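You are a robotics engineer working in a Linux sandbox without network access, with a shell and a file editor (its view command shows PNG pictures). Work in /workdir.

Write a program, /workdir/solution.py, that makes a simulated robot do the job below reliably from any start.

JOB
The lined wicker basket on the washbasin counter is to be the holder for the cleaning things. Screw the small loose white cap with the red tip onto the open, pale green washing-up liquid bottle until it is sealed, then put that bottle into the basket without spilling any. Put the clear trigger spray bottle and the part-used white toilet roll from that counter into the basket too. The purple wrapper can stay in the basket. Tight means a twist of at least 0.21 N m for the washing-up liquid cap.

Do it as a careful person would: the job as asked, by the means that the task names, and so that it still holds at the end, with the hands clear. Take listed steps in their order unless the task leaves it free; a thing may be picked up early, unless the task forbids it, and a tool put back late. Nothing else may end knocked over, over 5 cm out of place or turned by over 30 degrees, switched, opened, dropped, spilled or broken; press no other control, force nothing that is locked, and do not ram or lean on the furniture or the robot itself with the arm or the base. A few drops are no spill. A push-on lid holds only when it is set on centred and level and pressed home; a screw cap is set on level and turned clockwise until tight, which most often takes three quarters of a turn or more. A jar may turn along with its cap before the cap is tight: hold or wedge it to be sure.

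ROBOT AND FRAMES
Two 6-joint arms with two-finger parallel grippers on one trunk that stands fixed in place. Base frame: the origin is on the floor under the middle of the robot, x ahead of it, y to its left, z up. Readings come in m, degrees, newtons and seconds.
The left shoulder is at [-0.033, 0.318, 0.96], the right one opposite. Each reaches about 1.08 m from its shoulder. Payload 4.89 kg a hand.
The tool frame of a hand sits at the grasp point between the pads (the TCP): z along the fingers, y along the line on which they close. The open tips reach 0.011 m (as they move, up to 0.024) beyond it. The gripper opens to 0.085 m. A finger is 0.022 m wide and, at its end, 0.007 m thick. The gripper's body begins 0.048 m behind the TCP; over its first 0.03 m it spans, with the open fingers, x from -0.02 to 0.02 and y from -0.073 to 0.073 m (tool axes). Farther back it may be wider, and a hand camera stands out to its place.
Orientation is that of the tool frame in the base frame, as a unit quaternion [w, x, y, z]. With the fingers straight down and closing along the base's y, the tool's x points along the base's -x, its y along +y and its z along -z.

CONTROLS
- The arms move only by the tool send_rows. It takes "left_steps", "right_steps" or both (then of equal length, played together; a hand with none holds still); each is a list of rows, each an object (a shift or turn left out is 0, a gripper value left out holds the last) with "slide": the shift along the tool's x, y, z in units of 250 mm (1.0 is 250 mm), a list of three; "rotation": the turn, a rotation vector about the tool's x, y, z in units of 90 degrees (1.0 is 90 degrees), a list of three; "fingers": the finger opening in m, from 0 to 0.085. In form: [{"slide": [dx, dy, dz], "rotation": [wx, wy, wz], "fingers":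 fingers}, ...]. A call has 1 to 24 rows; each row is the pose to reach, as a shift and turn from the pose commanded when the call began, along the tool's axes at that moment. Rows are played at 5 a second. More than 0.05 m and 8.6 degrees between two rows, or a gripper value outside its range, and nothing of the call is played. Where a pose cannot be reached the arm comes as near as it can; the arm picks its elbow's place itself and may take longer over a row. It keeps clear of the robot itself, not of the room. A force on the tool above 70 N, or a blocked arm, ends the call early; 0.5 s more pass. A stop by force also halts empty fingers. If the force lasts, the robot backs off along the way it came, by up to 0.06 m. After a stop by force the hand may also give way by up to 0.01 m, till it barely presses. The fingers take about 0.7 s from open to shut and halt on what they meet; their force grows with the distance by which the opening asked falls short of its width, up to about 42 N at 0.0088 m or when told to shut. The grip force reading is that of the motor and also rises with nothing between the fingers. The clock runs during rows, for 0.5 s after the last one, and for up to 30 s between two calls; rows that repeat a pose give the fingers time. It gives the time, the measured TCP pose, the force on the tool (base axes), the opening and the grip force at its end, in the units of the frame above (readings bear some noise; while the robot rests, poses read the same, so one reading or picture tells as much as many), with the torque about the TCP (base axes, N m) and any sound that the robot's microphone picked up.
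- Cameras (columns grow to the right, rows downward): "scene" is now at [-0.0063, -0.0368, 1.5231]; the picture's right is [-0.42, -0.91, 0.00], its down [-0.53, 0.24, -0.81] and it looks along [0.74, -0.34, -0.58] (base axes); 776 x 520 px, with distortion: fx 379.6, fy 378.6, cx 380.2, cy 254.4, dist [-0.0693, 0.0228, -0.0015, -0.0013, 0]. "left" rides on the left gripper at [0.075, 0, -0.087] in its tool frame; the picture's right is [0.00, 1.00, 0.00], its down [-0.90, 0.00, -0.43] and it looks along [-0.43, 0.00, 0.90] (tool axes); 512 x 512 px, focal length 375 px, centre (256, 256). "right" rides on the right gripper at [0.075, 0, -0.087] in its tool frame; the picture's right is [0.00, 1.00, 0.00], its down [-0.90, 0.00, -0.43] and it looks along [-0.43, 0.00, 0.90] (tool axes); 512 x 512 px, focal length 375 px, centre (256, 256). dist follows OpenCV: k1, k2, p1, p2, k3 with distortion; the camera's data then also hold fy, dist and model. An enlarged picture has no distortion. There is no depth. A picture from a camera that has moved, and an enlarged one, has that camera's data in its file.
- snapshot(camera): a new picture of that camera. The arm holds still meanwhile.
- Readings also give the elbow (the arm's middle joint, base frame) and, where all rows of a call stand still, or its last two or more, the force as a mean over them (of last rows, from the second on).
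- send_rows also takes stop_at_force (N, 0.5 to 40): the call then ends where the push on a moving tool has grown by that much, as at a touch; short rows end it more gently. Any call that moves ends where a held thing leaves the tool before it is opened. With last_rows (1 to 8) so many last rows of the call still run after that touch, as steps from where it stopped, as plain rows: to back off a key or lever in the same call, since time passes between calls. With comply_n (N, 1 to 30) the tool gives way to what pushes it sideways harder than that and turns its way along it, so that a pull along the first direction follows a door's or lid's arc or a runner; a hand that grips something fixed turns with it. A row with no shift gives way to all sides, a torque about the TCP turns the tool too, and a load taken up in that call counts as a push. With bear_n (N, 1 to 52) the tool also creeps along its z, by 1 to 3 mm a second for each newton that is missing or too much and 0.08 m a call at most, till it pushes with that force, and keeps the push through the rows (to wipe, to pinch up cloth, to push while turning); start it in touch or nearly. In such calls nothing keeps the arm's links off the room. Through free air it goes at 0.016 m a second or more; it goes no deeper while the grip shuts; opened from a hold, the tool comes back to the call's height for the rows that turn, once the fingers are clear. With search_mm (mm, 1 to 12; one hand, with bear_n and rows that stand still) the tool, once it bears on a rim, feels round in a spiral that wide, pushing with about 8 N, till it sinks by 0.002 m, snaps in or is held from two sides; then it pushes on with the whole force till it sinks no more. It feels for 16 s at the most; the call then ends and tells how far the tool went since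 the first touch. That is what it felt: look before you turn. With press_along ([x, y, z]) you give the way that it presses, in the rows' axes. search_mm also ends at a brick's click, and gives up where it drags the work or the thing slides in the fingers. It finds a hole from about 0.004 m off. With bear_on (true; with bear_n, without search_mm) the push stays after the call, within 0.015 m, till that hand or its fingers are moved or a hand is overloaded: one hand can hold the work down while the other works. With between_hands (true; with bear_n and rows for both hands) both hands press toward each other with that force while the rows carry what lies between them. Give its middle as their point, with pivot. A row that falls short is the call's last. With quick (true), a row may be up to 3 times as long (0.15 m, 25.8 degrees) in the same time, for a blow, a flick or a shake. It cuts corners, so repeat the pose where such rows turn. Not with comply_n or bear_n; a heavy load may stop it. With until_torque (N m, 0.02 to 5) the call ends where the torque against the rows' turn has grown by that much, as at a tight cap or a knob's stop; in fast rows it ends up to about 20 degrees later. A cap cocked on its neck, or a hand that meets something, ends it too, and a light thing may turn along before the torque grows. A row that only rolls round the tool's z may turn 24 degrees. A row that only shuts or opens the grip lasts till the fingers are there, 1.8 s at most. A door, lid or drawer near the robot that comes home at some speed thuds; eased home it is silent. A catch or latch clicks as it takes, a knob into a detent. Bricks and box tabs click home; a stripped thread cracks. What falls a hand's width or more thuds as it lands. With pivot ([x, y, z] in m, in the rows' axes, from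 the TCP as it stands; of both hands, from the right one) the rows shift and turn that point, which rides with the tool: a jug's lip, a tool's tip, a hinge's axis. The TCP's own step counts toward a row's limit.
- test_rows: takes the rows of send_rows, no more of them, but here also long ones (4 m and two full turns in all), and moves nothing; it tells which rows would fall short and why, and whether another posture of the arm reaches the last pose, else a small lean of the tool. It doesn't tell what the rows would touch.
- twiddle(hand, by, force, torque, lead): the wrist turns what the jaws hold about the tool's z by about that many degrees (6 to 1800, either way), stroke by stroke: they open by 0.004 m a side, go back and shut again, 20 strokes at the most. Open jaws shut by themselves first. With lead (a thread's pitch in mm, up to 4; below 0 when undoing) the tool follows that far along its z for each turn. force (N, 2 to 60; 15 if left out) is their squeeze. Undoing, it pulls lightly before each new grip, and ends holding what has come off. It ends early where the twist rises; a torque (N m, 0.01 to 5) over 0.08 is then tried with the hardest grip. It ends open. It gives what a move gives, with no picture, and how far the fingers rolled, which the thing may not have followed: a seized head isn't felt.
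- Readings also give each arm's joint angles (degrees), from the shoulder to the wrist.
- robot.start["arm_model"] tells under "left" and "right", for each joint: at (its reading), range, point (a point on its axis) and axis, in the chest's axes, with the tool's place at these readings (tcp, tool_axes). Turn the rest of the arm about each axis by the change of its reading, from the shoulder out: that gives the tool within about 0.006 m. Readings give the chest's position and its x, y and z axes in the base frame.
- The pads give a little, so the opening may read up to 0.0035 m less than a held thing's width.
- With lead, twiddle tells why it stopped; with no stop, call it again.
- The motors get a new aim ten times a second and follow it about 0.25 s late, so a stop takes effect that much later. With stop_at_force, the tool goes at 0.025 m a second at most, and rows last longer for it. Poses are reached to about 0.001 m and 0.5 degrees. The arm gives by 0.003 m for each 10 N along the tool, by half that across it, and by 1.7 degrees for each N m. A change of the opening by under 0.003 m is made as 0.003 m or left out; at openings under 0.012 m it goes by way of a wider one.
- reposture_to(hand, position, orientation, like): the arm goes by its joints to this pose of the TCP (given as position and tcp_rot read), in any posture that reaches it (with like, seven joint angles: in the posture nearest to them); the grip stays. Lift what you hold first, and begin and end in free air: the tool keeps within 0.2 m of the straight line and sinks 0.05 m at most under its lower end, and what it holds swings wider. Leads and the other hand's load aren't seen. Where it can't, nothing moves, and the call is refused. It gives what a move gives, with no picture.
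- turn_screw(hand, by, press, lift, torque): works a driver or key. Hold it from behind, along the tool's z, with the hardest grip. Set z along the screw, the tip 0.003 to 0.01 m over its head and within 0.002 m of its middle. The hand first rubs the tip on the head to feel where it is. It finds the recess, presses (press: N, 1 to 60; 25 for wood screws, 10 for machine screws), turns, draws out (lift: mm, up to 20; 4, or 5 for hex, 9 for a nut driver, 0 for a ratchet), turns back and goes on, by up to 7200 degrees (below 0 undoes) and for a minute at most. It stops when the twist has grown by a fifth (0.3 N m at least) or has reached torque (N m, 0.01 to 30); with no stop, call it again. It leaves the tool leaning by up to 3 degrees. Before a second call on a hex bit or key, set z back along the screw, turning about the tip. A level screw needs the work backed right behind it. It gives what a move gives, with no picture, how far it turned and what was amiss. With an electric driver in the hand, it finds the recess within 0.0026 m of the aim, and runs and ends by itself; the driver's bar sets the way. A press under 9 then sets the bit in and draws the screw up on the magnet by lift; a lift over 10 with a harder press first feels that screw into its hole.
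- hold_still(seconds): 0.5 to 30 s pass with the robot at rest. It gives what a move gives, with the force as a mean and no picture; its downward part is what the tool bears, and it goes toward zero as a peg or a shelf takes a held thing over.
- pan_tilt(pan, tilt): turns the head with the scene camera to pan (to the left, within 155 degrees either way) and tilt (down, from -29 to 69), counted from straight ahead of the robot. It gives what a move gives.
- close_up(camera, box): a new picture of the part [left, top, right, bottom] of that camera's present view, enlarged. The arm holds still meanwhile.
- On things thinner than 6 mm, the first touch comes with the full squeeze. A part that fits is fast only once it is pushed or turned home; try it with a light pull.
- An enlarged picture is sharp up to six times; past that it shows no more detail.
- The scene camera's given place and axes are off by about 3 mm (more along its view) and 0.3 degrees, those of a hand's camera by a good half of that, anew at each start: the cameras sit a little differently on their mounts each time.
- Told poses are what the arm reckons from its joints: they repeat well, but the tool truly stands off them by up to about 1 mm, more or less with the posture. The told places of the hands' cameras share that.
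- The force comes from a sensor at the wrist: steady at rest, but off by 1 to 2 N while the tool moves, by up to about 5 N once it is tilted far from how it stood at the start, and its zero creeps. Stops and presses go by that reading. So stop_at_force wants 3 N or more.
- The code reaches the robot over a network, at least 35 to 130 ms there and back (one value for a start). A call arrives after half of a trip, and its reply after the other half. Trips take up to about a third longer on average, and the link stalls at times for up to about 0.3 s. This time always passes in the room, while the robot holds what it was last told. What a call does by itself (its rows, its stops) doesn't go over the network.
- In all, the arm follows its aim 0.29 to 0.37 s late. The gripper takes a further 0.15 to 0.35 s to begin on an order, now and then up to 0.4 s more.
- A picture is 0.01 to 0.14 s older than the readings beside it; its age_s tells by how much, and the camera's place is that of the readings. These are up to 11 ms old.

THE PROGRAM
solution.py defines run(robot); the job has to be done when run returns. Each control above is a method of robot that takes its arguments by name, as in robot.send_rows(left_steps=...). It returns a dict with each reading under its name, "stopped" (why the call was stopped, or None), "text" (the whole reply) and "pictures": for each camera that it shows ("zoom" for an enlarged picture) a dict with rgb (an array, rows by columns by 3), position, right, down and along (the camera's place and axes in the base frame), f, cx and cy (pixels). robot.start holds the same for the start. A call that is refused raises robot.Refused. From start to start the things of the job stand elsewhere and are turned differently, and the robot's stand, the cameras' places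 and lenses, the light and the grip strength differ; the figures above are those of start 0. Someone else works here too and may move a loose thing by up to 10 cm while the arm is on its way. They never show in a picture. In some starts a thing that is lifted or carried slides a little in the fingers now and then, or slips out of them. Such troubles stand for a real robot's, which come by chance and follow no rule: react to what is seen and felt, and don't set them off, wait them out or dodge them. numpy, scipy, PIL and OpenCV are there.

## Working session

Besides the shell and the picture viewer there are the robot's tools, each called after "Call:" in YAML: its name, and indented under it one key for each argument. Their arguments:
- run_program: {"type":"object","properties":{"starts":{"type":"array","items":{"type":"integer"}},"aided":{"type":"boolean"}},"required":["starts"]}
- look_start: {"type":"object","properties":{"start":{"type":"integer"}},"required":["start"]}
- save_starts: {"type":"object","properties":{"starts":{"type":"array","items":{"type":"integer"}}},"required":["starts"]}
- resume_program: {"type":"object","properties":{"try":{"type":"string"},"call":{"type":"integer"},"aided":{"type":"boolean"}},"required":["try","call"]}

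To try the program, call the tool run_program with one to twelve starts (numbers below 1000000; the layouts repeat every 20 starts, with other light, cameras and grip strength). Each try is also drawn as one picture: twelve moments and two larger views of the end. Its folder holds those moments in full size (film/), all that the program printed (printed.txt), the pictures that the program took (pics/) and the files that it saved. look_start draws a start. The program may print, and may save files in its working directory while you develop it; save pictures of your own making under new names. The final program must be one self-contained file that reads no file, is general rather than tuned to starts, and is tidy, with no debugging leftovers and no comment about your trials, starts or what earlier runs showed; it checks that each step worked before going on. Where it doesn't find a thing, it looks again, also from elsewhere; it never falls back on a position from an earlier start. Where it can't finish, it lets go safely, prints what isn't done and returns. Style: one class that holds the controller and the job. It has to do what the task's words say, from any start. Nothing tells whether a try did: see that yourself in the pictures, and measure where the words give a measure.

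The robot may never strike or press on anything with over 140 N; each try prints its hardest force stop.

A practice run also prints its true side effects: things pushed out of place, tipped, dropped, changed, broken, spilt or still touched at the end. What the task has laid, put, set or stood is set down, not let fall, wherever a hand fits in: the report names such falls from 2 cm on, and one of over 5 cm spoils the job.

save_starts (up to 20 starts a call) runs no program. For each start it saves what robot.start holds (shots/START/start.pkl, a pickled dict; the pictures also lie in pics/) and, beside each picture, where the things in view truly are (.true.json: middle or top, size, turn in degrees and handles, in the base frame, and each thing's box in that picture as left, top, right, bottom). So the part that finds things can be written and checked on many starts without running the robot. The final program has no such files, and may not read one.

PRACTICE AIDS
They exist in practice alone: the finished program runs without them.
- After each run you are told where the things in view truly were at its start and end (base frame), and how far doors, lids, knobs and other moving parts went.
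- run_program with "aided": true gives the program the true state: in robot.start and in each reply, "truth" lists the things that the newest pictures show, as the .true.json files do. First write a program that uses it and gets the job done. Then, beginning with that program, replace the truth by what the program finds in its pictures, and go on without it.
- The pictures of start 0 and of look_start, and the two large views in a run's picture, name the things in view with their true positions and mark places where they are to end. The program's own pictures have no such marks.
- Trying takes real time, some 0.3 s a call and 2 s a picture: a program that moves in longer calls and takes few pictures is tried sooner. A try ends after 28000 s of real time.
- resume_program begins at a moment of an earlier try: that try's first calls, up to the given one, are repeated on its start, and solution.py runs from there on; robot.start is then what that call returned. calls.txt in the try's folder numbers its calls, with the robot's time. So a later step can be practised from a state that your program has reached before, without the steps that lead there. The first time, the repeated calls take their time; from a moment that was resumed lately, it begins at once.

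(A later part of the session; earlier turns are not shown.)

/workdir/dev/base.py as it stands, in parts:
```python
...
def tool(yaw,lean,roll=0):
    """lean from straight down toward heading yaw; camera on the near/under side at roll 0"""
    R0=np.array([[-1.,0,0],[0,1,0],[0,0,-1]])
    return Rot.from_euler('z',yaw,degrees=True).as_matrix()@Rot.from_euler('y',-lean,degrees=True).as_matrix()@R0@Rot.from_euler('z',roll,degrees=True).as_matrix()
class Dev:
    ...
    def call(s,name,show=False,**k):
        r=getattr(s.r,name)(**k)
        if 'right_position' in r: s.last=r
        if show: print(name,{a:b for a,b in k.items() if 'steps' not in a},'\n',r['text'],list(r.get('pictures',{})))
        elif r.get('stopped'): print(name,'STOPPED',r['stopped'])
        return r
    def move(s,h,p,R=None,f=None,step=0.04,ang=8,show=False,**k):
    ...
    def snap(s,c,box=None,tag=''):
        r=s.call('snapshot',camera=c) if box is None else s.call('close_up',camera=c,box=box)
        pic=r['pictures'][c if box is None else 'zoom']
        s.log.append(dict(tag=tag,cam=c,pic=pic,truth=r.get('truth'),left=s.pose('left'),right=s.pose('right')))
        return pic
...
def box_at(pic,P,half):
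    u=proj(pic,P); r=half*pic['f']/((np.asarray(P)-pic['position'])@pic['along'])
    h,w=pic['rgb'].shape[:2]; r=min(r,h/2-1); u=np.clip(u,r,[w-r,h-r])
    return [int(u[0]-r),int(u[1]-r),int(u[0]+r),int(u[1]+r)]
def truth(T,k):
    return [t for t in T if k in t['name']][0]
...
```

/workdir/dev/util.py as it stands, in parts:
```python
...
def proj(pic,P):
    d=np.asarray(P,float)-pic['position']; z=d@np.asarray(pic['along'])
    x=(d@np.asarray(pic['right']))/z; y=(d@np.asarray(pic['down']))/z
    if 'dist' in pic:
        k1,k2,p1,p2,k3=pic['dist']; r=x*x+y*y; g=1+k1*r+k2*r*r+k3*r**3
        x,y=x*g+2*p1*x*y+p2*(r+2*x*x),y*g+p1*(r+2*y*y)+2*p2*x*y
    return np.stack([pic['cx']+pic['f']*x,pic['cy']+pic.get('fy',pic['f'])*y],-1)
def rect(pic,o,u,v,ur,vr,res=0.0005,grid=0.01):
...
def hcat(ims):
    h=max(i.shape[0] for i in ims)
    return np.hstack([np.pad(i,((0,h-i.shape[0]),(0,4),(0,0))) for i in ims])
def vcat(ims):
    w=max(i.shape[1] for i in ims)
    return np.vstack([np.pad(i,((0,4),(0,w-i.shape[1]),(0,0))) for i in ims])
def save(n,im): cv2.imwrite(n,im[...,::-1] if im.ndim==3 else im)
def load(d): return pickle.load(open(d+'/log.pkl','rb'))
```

```bash
cd /workdir; python3 - <<'EOF'
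import sys; sys.path.insert(0,'dev')
from util import *
def top(pic,z,ur=(-0.05,0.45),vr=(0.5,1.0)):
    return rect(pic,[0,0,z],[0,-1,0],[1,0,0],ur,vr,0.001,0.02)
A=load('runs/008_start3'); B=load('runs/003_start0')
R=[l for l in A if 'dist' not in l['pic']]
S=pickle.load(open('shots/9/start.pkl','rb'))
ims=[top(R[4]['pic'],0.848),top(B[3]['pic'],0.848),top(S['pictures']['scene'],0.848)]
w=rect(pickle.load(open('shots/3/start.pkl','rb'))['pictures']['scene'],[0.897,0,0],[0,-1,0],[0,0,1],(0.0,1.1),(0.8,1.6),0.0014,0.05)
w2=rect(pickle.load(open('shots/2/start.pkl','rb'))['pictures']['scene'],[0.897,0,0],[0,-1,0],[0,0,1],(0.0,1.0),(0.8,1.6),0.0014,0.05)
save('tmp/a.png',vcat([hcat(ims),hcat([w,w2])]))
EOF
```

```text
(no output)
```

View /workdir/tmp/a.png

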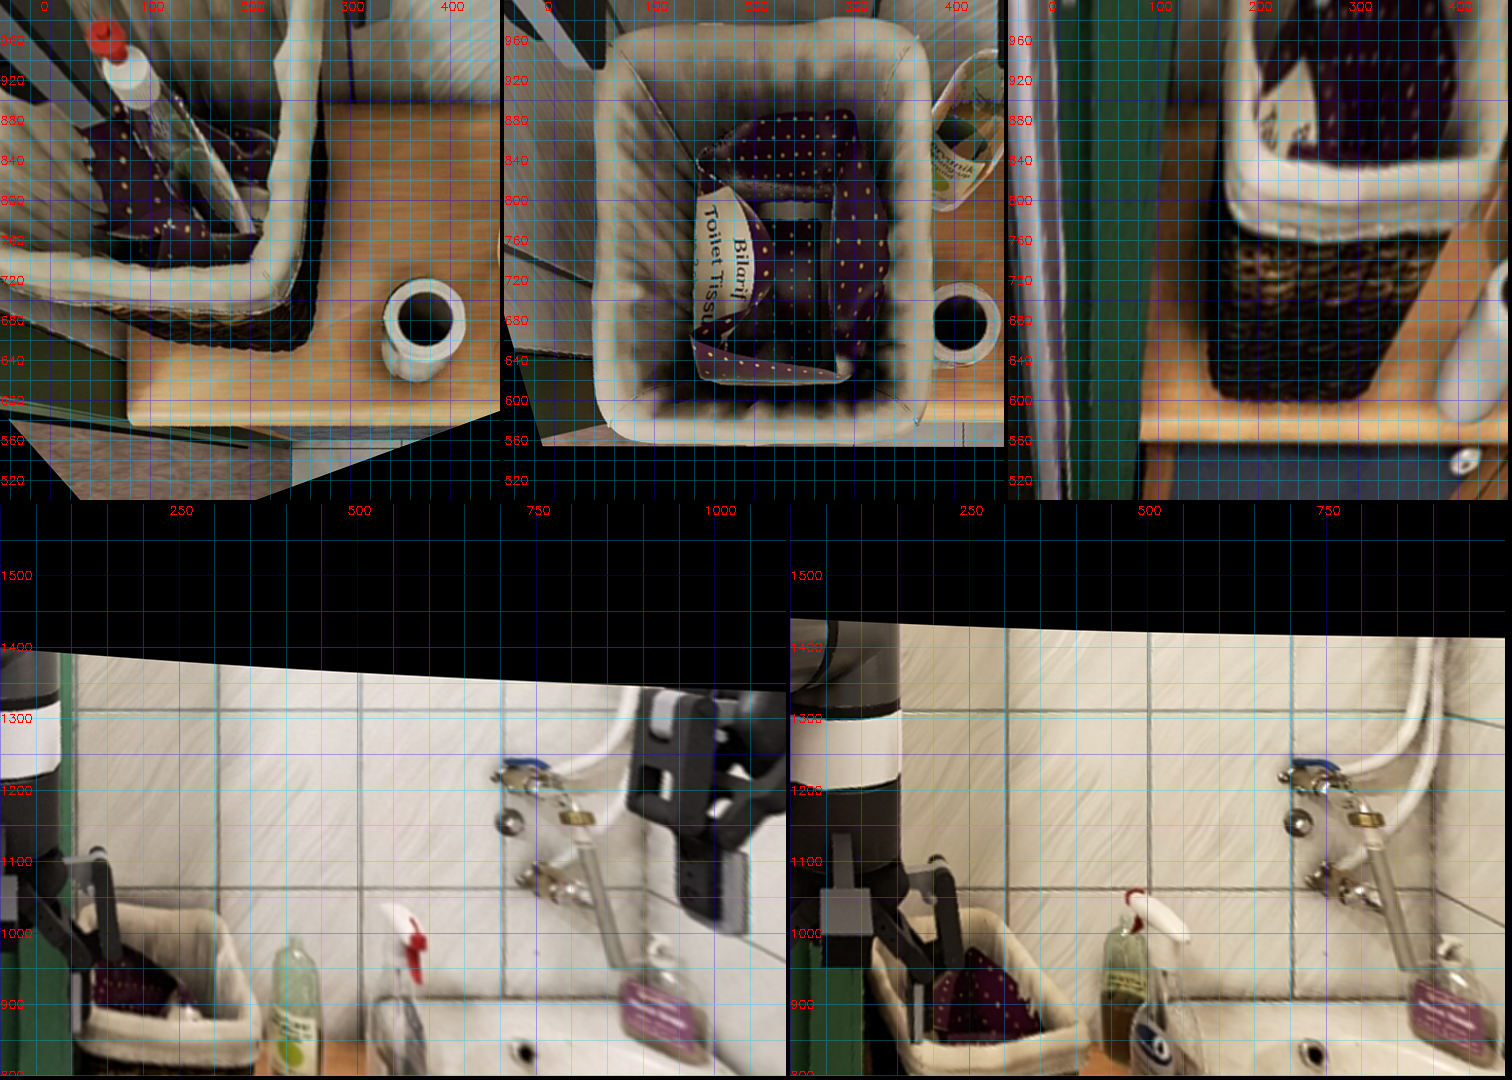

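Call:
save_starts:
  starts: [20,41,62,83,104,1005,2026,3047,40068,50089,600010,700031,812,933,1054,5175,9296,31417,271838,999999]

```text
shots/20: start.pkl, pics/000_scene.true.json, pics/000_right.true.json, pics/000_left.true.json
shots/41: start.pkl, pics/000_scene.true.json, pics/000_right.true.json, pics/000_left.true.json
shots/62: start.pkl, pics/000_scene.true.json, pics/000_right.true.json, pics/000_left.true.json
shots/83: start.pkl, pics/000_scene.true.json, pics/000_right.true.json, pics/000_left.true.json
shots/104: start.pkl, pics/000_scene.true.json, pics/000_right.true.json, pics/000_left.true.json
shots/1005: start.pkl, pics/000_scene.true.json, pics/000_right.true.json, pics/000_left.true.json
shots/2026: start.pkl, pics/000_scene.true.json, pics/000_right.true.json, pics/000_left.true.json
shots/3047: start.pkl, pics/000_scene.true.json, pics/000_right.true.json, pics/000_left.true.json
shots/40068: start.pkl, pics/000_scene.true.json, pics/000_right.true.json, pics/000_left.true.json
shots/50089: start.pkl, pics/000_scene.true.json, pics/000_right.true.json, pics/000_left.true.json
shots/600010: start.pkl, pics/000_scene.true.json, pics/000_right.true.json, pics/000_left.true.json
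shots/700031: start.pkl, pics/000_scene.true.json, pics/000_right.true.json, pics/000_left.true.json
shots/812: start.pkl, pics/000_scene.true.json, pics/000_right.true.json, pics/000_left.true.json
shots/933: start.pkl, pics/000_scene.true.json, pics/000_right.true.json, pics/000_left.true.json
shots/1054: start.pkl, pics/000_scene.true.json, pics/000_right.true.json, pics/000_left.true.json
shots/5175: start.pkl, pics/000_scene.true.json, pics/000_right.true.json, pics/000_left.true.json
shots/9296: start.pkl, pics/000_scene.true.json, pics/000_right.true.json, pics/000_left.true.json
shots/31417: start.pkl, pics/000_scene.true.json, pics/000_right.true.json, pics/000_left.true.json
shots/271838: start.pkl, pics/000_scene.true.json, pics/000_right.true.json, pics/000_left.true.json
shots/999999: start.pkl, pics/000_scene.true.json, pics/000_right.true.json, pics/000_left.true.json
```

```bash
cd /workdir; python3 - <<'EOF'
import sys; sys.path.insert(0,'dev')
from util import *
ss=[20, 41, 62, 83, 104, 1005, 2026, 3047, 40068, 50089, 600010, 700031, 812, 933, 1054, 5175, 9296, 31417, 271838, 999999]
def T(s):
    D={}
    for c in ('scene','right','left'):
        for t in json.load(open(f'shots/{s}/pics/000_{c}.true.json'))['things']: D[t['name']]=t
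    return D
ims=[]
for s in ss:
    a,b=T(s),T(s%20)
    d=pickle.load(open(f'shots/{s}/start.pkl','rb')); e=pickle.load(open(f'shots/{s%20}/start.pkl','rb'))
    print(s,max(np.abs(np.subtract(a[k]['centre'],b[k]['centre'])).max() for k in a if k in b).round(3),np.subtract(d['right_position'],e['right_position']).round(3),d['head pan, tilt'],d['pictures']['scene']['position'],d['pictures']['scene']['f'],d['pictures']['right']['f'])
    ims.append(rect(d['pictures']['right'],[0,0,0.848],[0,-1,0],[1,0,0],(0.2,0.7),(0.52,1.05),0.0017,0))
save('tmp/a.png',vcat([hcat(ims[i:i+5]) for i in range(0,20,5)]))
EOF
```

```text
20 0.001 [-0.113  0.015  0.012] [-34.5, 41.3] [-0.0167 -0.0476  1.5144] 337.2 374.7
41 0.0 [ 0.081  0.047 -0.017] [-29.4, 34.2] [-0.0089 -0.0434  1.5251] 326.6 374.7
62 0.001 [-0.046  0.073  0.072] [-32.4, 38.8] [-0.0135 -0.0459  1.5182] 382.7 374.7
83 0.001 [ 0.063 -0.061 -0.1  ] [-6.4, 27.9] [ 0.0047 -0.0102  1.5349] 336.8 374.7
104 0.0 [0.04  0.037 0.012] [-8.3, 33.2] [ 0.0021 -0.0128  1.5266] 439.7 374.7
1005 0.0 [ 0.085 -0.04  -0.056] [-17.6, 30.3] [ 0.     -0.0274  1.5312] 348.9 374.7
2026 0.001 [ 0.117 -0.19  -0.054] [-27.1, 40.7] [-0.0107 -0.0384  1.5153] 410.3 374.7
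3047 0.0 [ 0.013 -0.098 -0.011] [-20.7, 27.7] [-5.0000e-04 -3.2200e-02  1.5353e+00] 361.1 374.7
40068 0.001 [-0.065  0.057  0.04 ] [-3.5, 38.5] [-2.0000e-04 -5.1000e-03  1.5184e+00] 348.6 374.7
50089 0.001 [ 0.031  0.159 -0.007] [-27.6, 41.9] [-0.0119 -0.0388  1.5135] 426.9 374.7
600010 0.001 [-0.147  0.226  0.09 ] [-31.6, 27.4] [-0.0081 -0.0479  1.5358] 333.2 374.7
700031 0.001 [ 0.068 -0.129 -0.029] [-33.9, 33.6] [-0.0124 -0.0495  1.526 ] 397.6 374.7
812 0.001 [ 0.012 -0.149 -0.038] [-20.7, 37.2] [-0.0048 -0.0307  1.5205] 380.0 374.7
933 0.0 [ 0.012  0.011 -0.039] [-27.6, 40.3] [-0.0108 -0.0392  1.5158] 357.7 374.7
1054 0.001 [-0.066 -0.057 -0.056] [-16.8, 34.4] [-1.4000e-03 -2.5500e-02  1.5247e+00] 405.3 374.7
5175 0.001 [-0.05   0.183  0.034] [-26.0, 40.8] [-0.0101 -0.037   1.5151] 432.0 374.7
9296 0.0 [-0.042  0.075  0.013] [-30.2, 43.5] [-0.0147 -0.0415  1.5113] 339.7 374.7
31417 0.001 [-0.098  0.029  0.   ] [-11.2, 40.0] [-0.0026 -0.0164  1.5163] 383.1 374.7
271838 0.0 [ 0.013 -0.153 -0.069] [-3.4, 27.7] [ 0.0051 -0.0054  1.5353] 321.9 374.7
999999 0.0 [ 0.015 -0.1   -0.084] [-12.8, 32.8] [ 1.0000e-03 -1.9800e-02  1.5273e+00] 420.7 374.7
```

View /workdir/tmp/a.png

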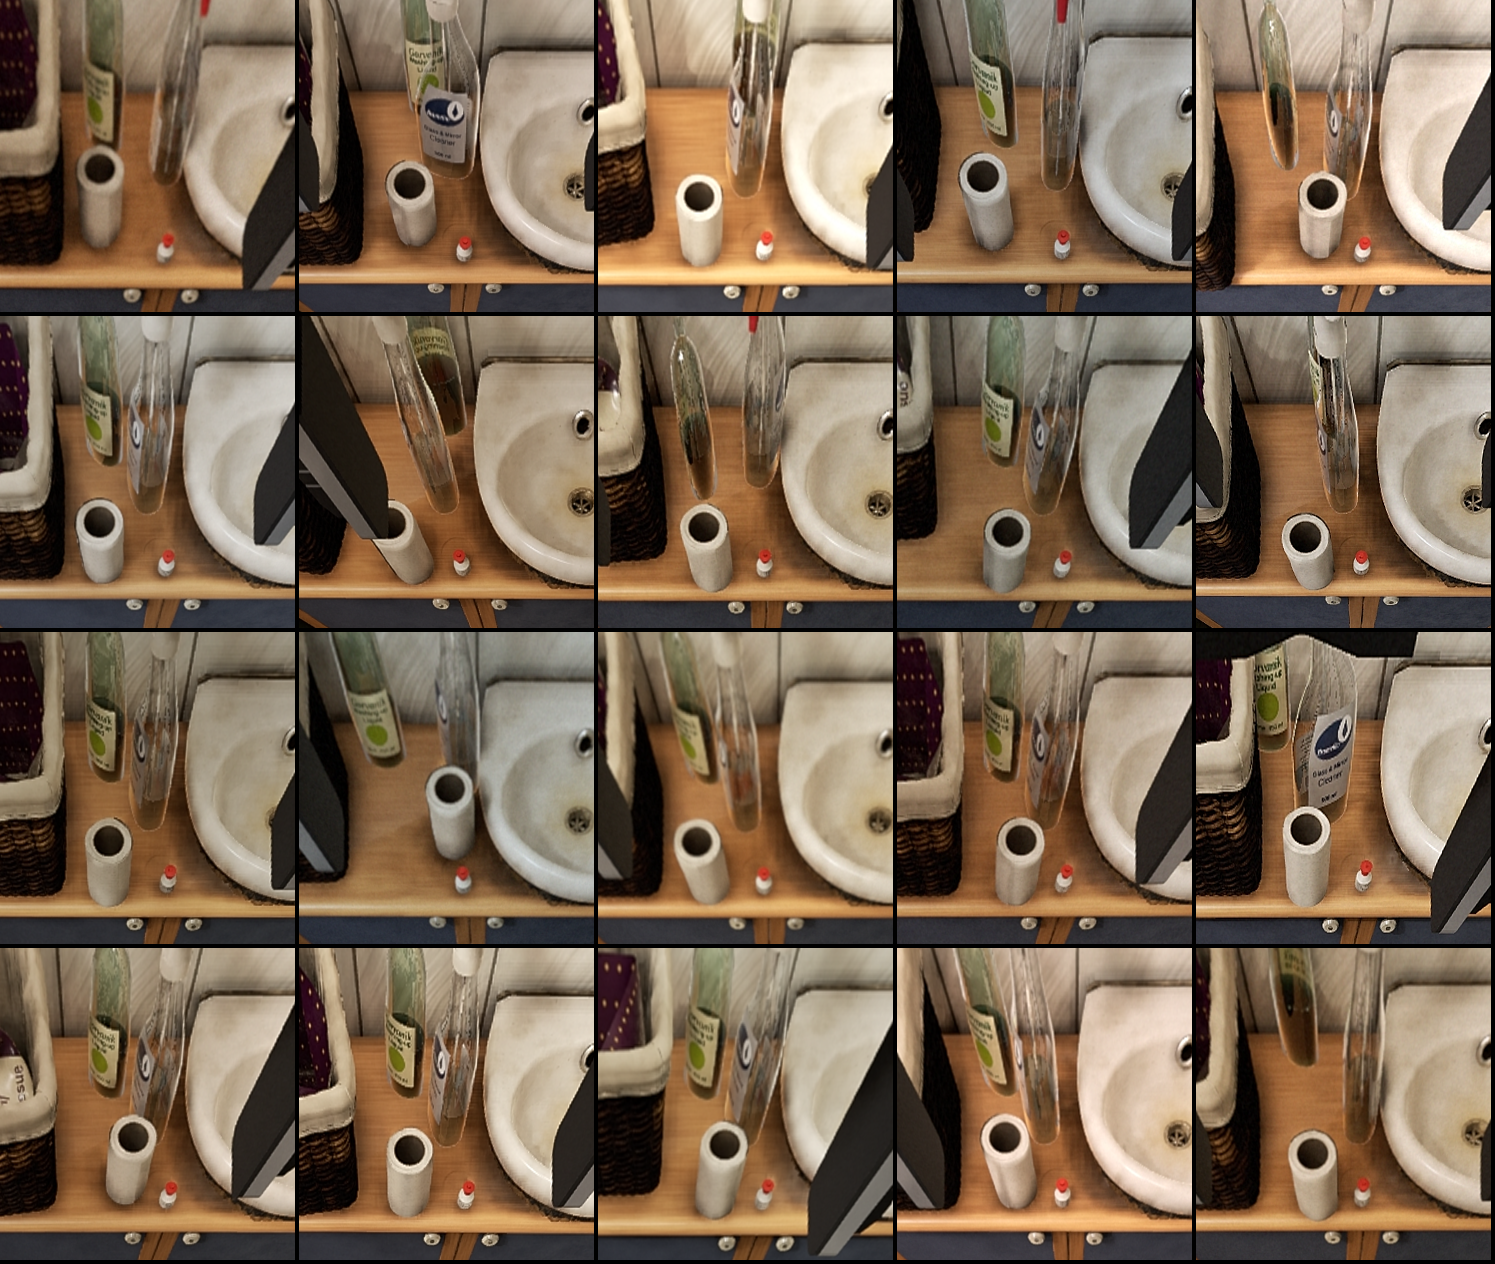

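```bash
cd /workdir; cat dev/base.py > solution.py; cat >> solution.py <<'EOF'
def cam(d,c,yaw,pitch):
    R=tool(yaw,90-pitch-25.46)
    d.move('right',np.array(c)-R@np.array([0.075,0,-0.087]),R); print(d.last['right_joint angles'])
def run(robot):
    d=Dev(robot)
    d.move('left',[0.28,0.08,1.15],tool(0,0)); print(d.last['left_joint angles'],d.last['left_elbow'])
    for pan,tilt in ((-70,10),(-30,-5),(25,20),(-25,38)):
        d.call('pan_tilt',pan=pan,tilt=tilt); d.snap('scene')
    for c,yaw,pitch in (((0.45,-0.36,1.33),0,48),((0.62,-0.33,1.36),0,64),((0.50,-0.25,1.20),-22,22),((0.44,-0.42,1.13),0,12),((0.49,-0.56,1.17),27,18)):
        cam(d,c,yaw,pitch); d.snap('right')
    d.snap('scene')
    d.save()
EOF
```

```text
(no output)
```

Call:
run_program:
  starts: [6]
  aided: true

```text
start 6: the program ran to its end; ended at 18 s after 20 calls; force stops 0; side effects: none; picture: runs/011_start6/film.png
truly, at the start (base frame, m): washing-up liquid bottle middle [0.862, -0.453, 0.944], turned 92.0 degrees; lined wicker basket middle [0.722, -0.206, 0.948], turned -13.0 degrees; glass cleaner spray middle [0.758, -0.443, 0.978], turned -166.0 degrees; part-used toilet roll middle [0.624, -0.398, 0.896], turned 116.0 degrees; dark teal towel middle [0.494, 0.342, 1.288], its own corners [[0.611, 0.316, 0.894], [0.387, 0.371, 0.885], [0.362, 0.341, 1.284], [0.593, 0.292, 1.274]], 7% lying open
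truly, at the end (base frame, m): washing-up liquid bottle middle [0.862, -0.453, 0.944], turned 92.0 degrees; lined wicker basket middle [0.722, -0.206, 0.948], turned -13.0 degrees; glass cleaner spray middle [0.758, -0.443, 0.978], turned -166.0 degrees; part-used toilet roll middle [0.624, -0.398, 0.896], turned 116.0 degrees; red spray trigger middle [0.796, -0.434, 1.068], turned to -0.0 degrees (shut 0.0, open 22.0); washing-up liquid cap middle [0.62, -0.48, 0.867], turned 180.0 degrees; hot tap knob middle [0.826, -0.733, 1.096], turned to 0.0 degrees (shut 0.0, open 90.0); blue tap lever middle [0.849, -0.704, 1.248], turned to 0.0 degrees (shut 0.0, open 90.0); dark teal towel middle [0.494, 0.342, 1.288], its own corners [[0.611, 0.316, 0.894], [0.387, 0.371, 0.885], [0.362, 0.341, 1.284], [0.593, 0.292, 1.274]], 7% lying open; purple toilet roll pack middle [0.724, -0.2, 0.923]
truly, parts that move: red spray trigger turns from 0 (shut) to 22 (open) degrees: -0 at the start, -0 to -0 on the way, -0 at the end; blue tap lever turns from 0 (shut) to 90 (open) degrees: 0 at the start, 0 to 0 on the way, 0 at the end; hot tap knob turns from 0 (shut) to 90 (open) degrees: 0 at the start, 0 to 0 on the way, 0 at the end; hand soap pump slides from 0 (shut) to 12 (open) mm: -0 at the start, -0 to -0 on the way, -0 at the end
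[37.7, -15.0, 0.0, 101.8, 86.9, 90.0, 37.7] [-0.0308, 0.4821, 1.371]
[-10.1, -10.3, 0.0, 86.3, 92.3, 87.3, -9.7]
[-4.1, 23.4, 0.0, 41.8, 65.9, 89.7, -4.0]
[7.6, -6.3, 0.0, 108.1, 140.6, 109.4, 22.7]
[-26.4, -21.8, 0.0, 133.6, 161.1, 69.4, -17.0]
[-42.9, -12.0, 0.0, 113.4, 120.9, 47.1, -62.2]
```

```bash
cd /workdir; D=$(ls -d runs/*_start6 | tail -1); echo $D; python3 - <<EOF
import sys; sys.path.insert(0,'dev')
from util import *
A=load('$D')
S=[cv2.resize(l['pic']['rgb'],(512,343)) for l in A if 'dist' in l['pic']]
H=[l['pic']['rgb'] for l in A if 'dist' not in l['pic']]
save('tmp/a.png',vcat([hcat(S[:3]),hcat(H[:3]),hcat(H[3:]+[S[-1]])]))
for l in A[:3]:
    for t in l['truth'] or []:
        if t['centre'][1]<-0.6: print({k:v for k,v in t.items() if k in('name','centre','size','ends','foot_top_z','points')})
EOF
```

```text
runs/011_start6
```

View /workdir/tmp/a.png

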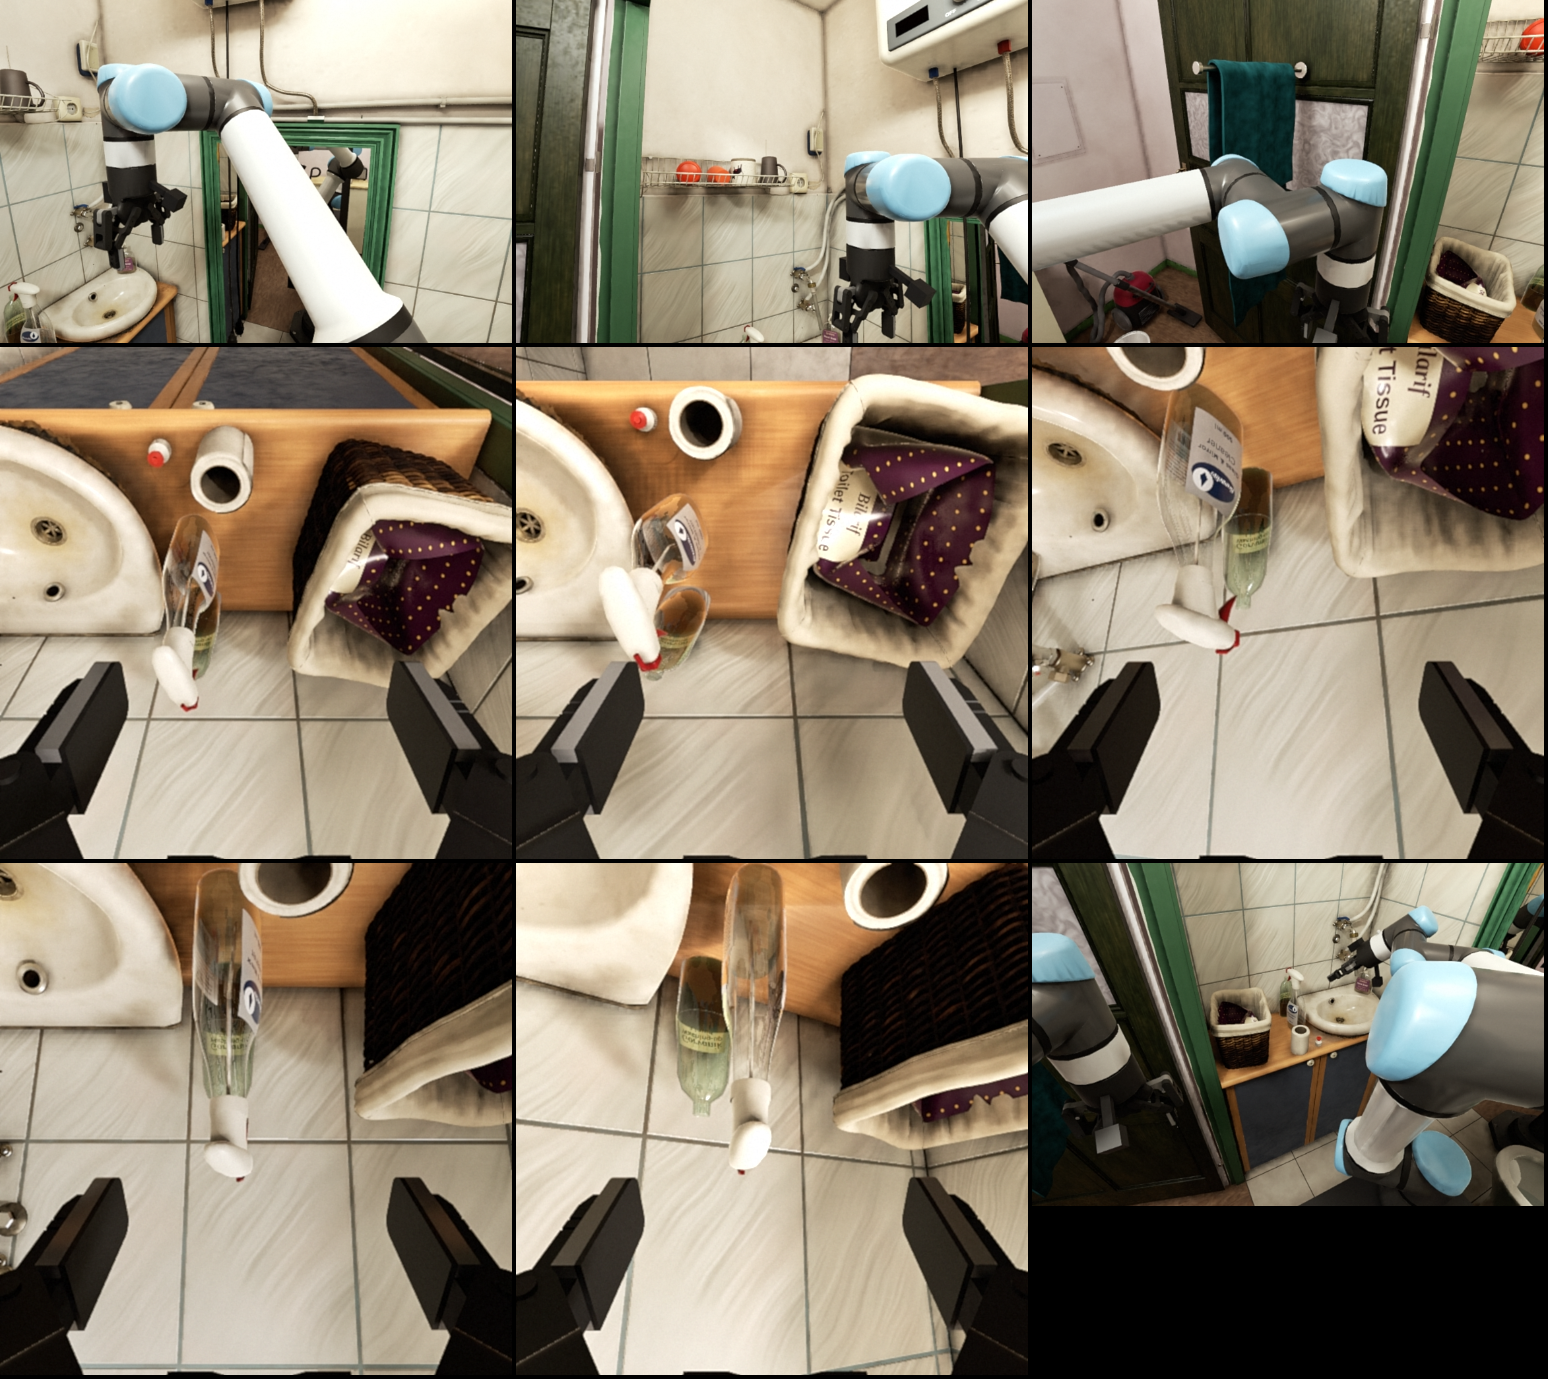

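```bash
cd /workdir; python3 - <<'EOF'
import sys; sys.path.insert(0,'dev')
from util import *
A=load('runs/011_start6')
p=A[1]['pic']
save('tmp/a.png',vcat([rect(p,[0.897,0,0],[0,-1,0],[0,0,1],(0.0,1.0),(1.3,1.7),0.001,0.02),rect(p,[0.78,0,0],[0,-1,0],[0,0,1],(0.0,1.0),(1.3,1.7),0.001,0.02)]))
print(p['position'])
for l in A:
    for t in l['truth'] or []:
        if t['centre'][2]>1.3: print(t)
EOF
cat dev/base.py > solution.py; cat >> solution.py <<'EOF'
def cam(d,c,yaw,pitch):
    R=tool(yaw,90-pitch-25.46)
    d.move('right',np.array(c)-R@np.array([0.075,0,-0.087]),R)
def run(robot):
    d=Dev(robot); T=robot.start['truth']
    b=np.array(truth(T,'liquid bottle')['centre'])
    d.move('left',[0.30,0.05,1.15],tool(0,0))
    for i,(c,yaw,pitch) in enumerate((((0.45,-0.33,1.33),0,48),((0.62,-0.31,1.36),0,64),((0.50,-0.25,1.20),-22,26),((0.44,-0.41,1.15),0,22),((0.49,-0.56,1.17),27,22))):
        cam(d,c,yaw,pitch); p=d.snap('right',tag='survey')
        if i>1: d.snap('right',box_at(p,[b[0],b[1],1.015],0.055),tag='neck')
    d.save()
EOF
```

```text
[-0.0103 -0.0438  1.5877]
```

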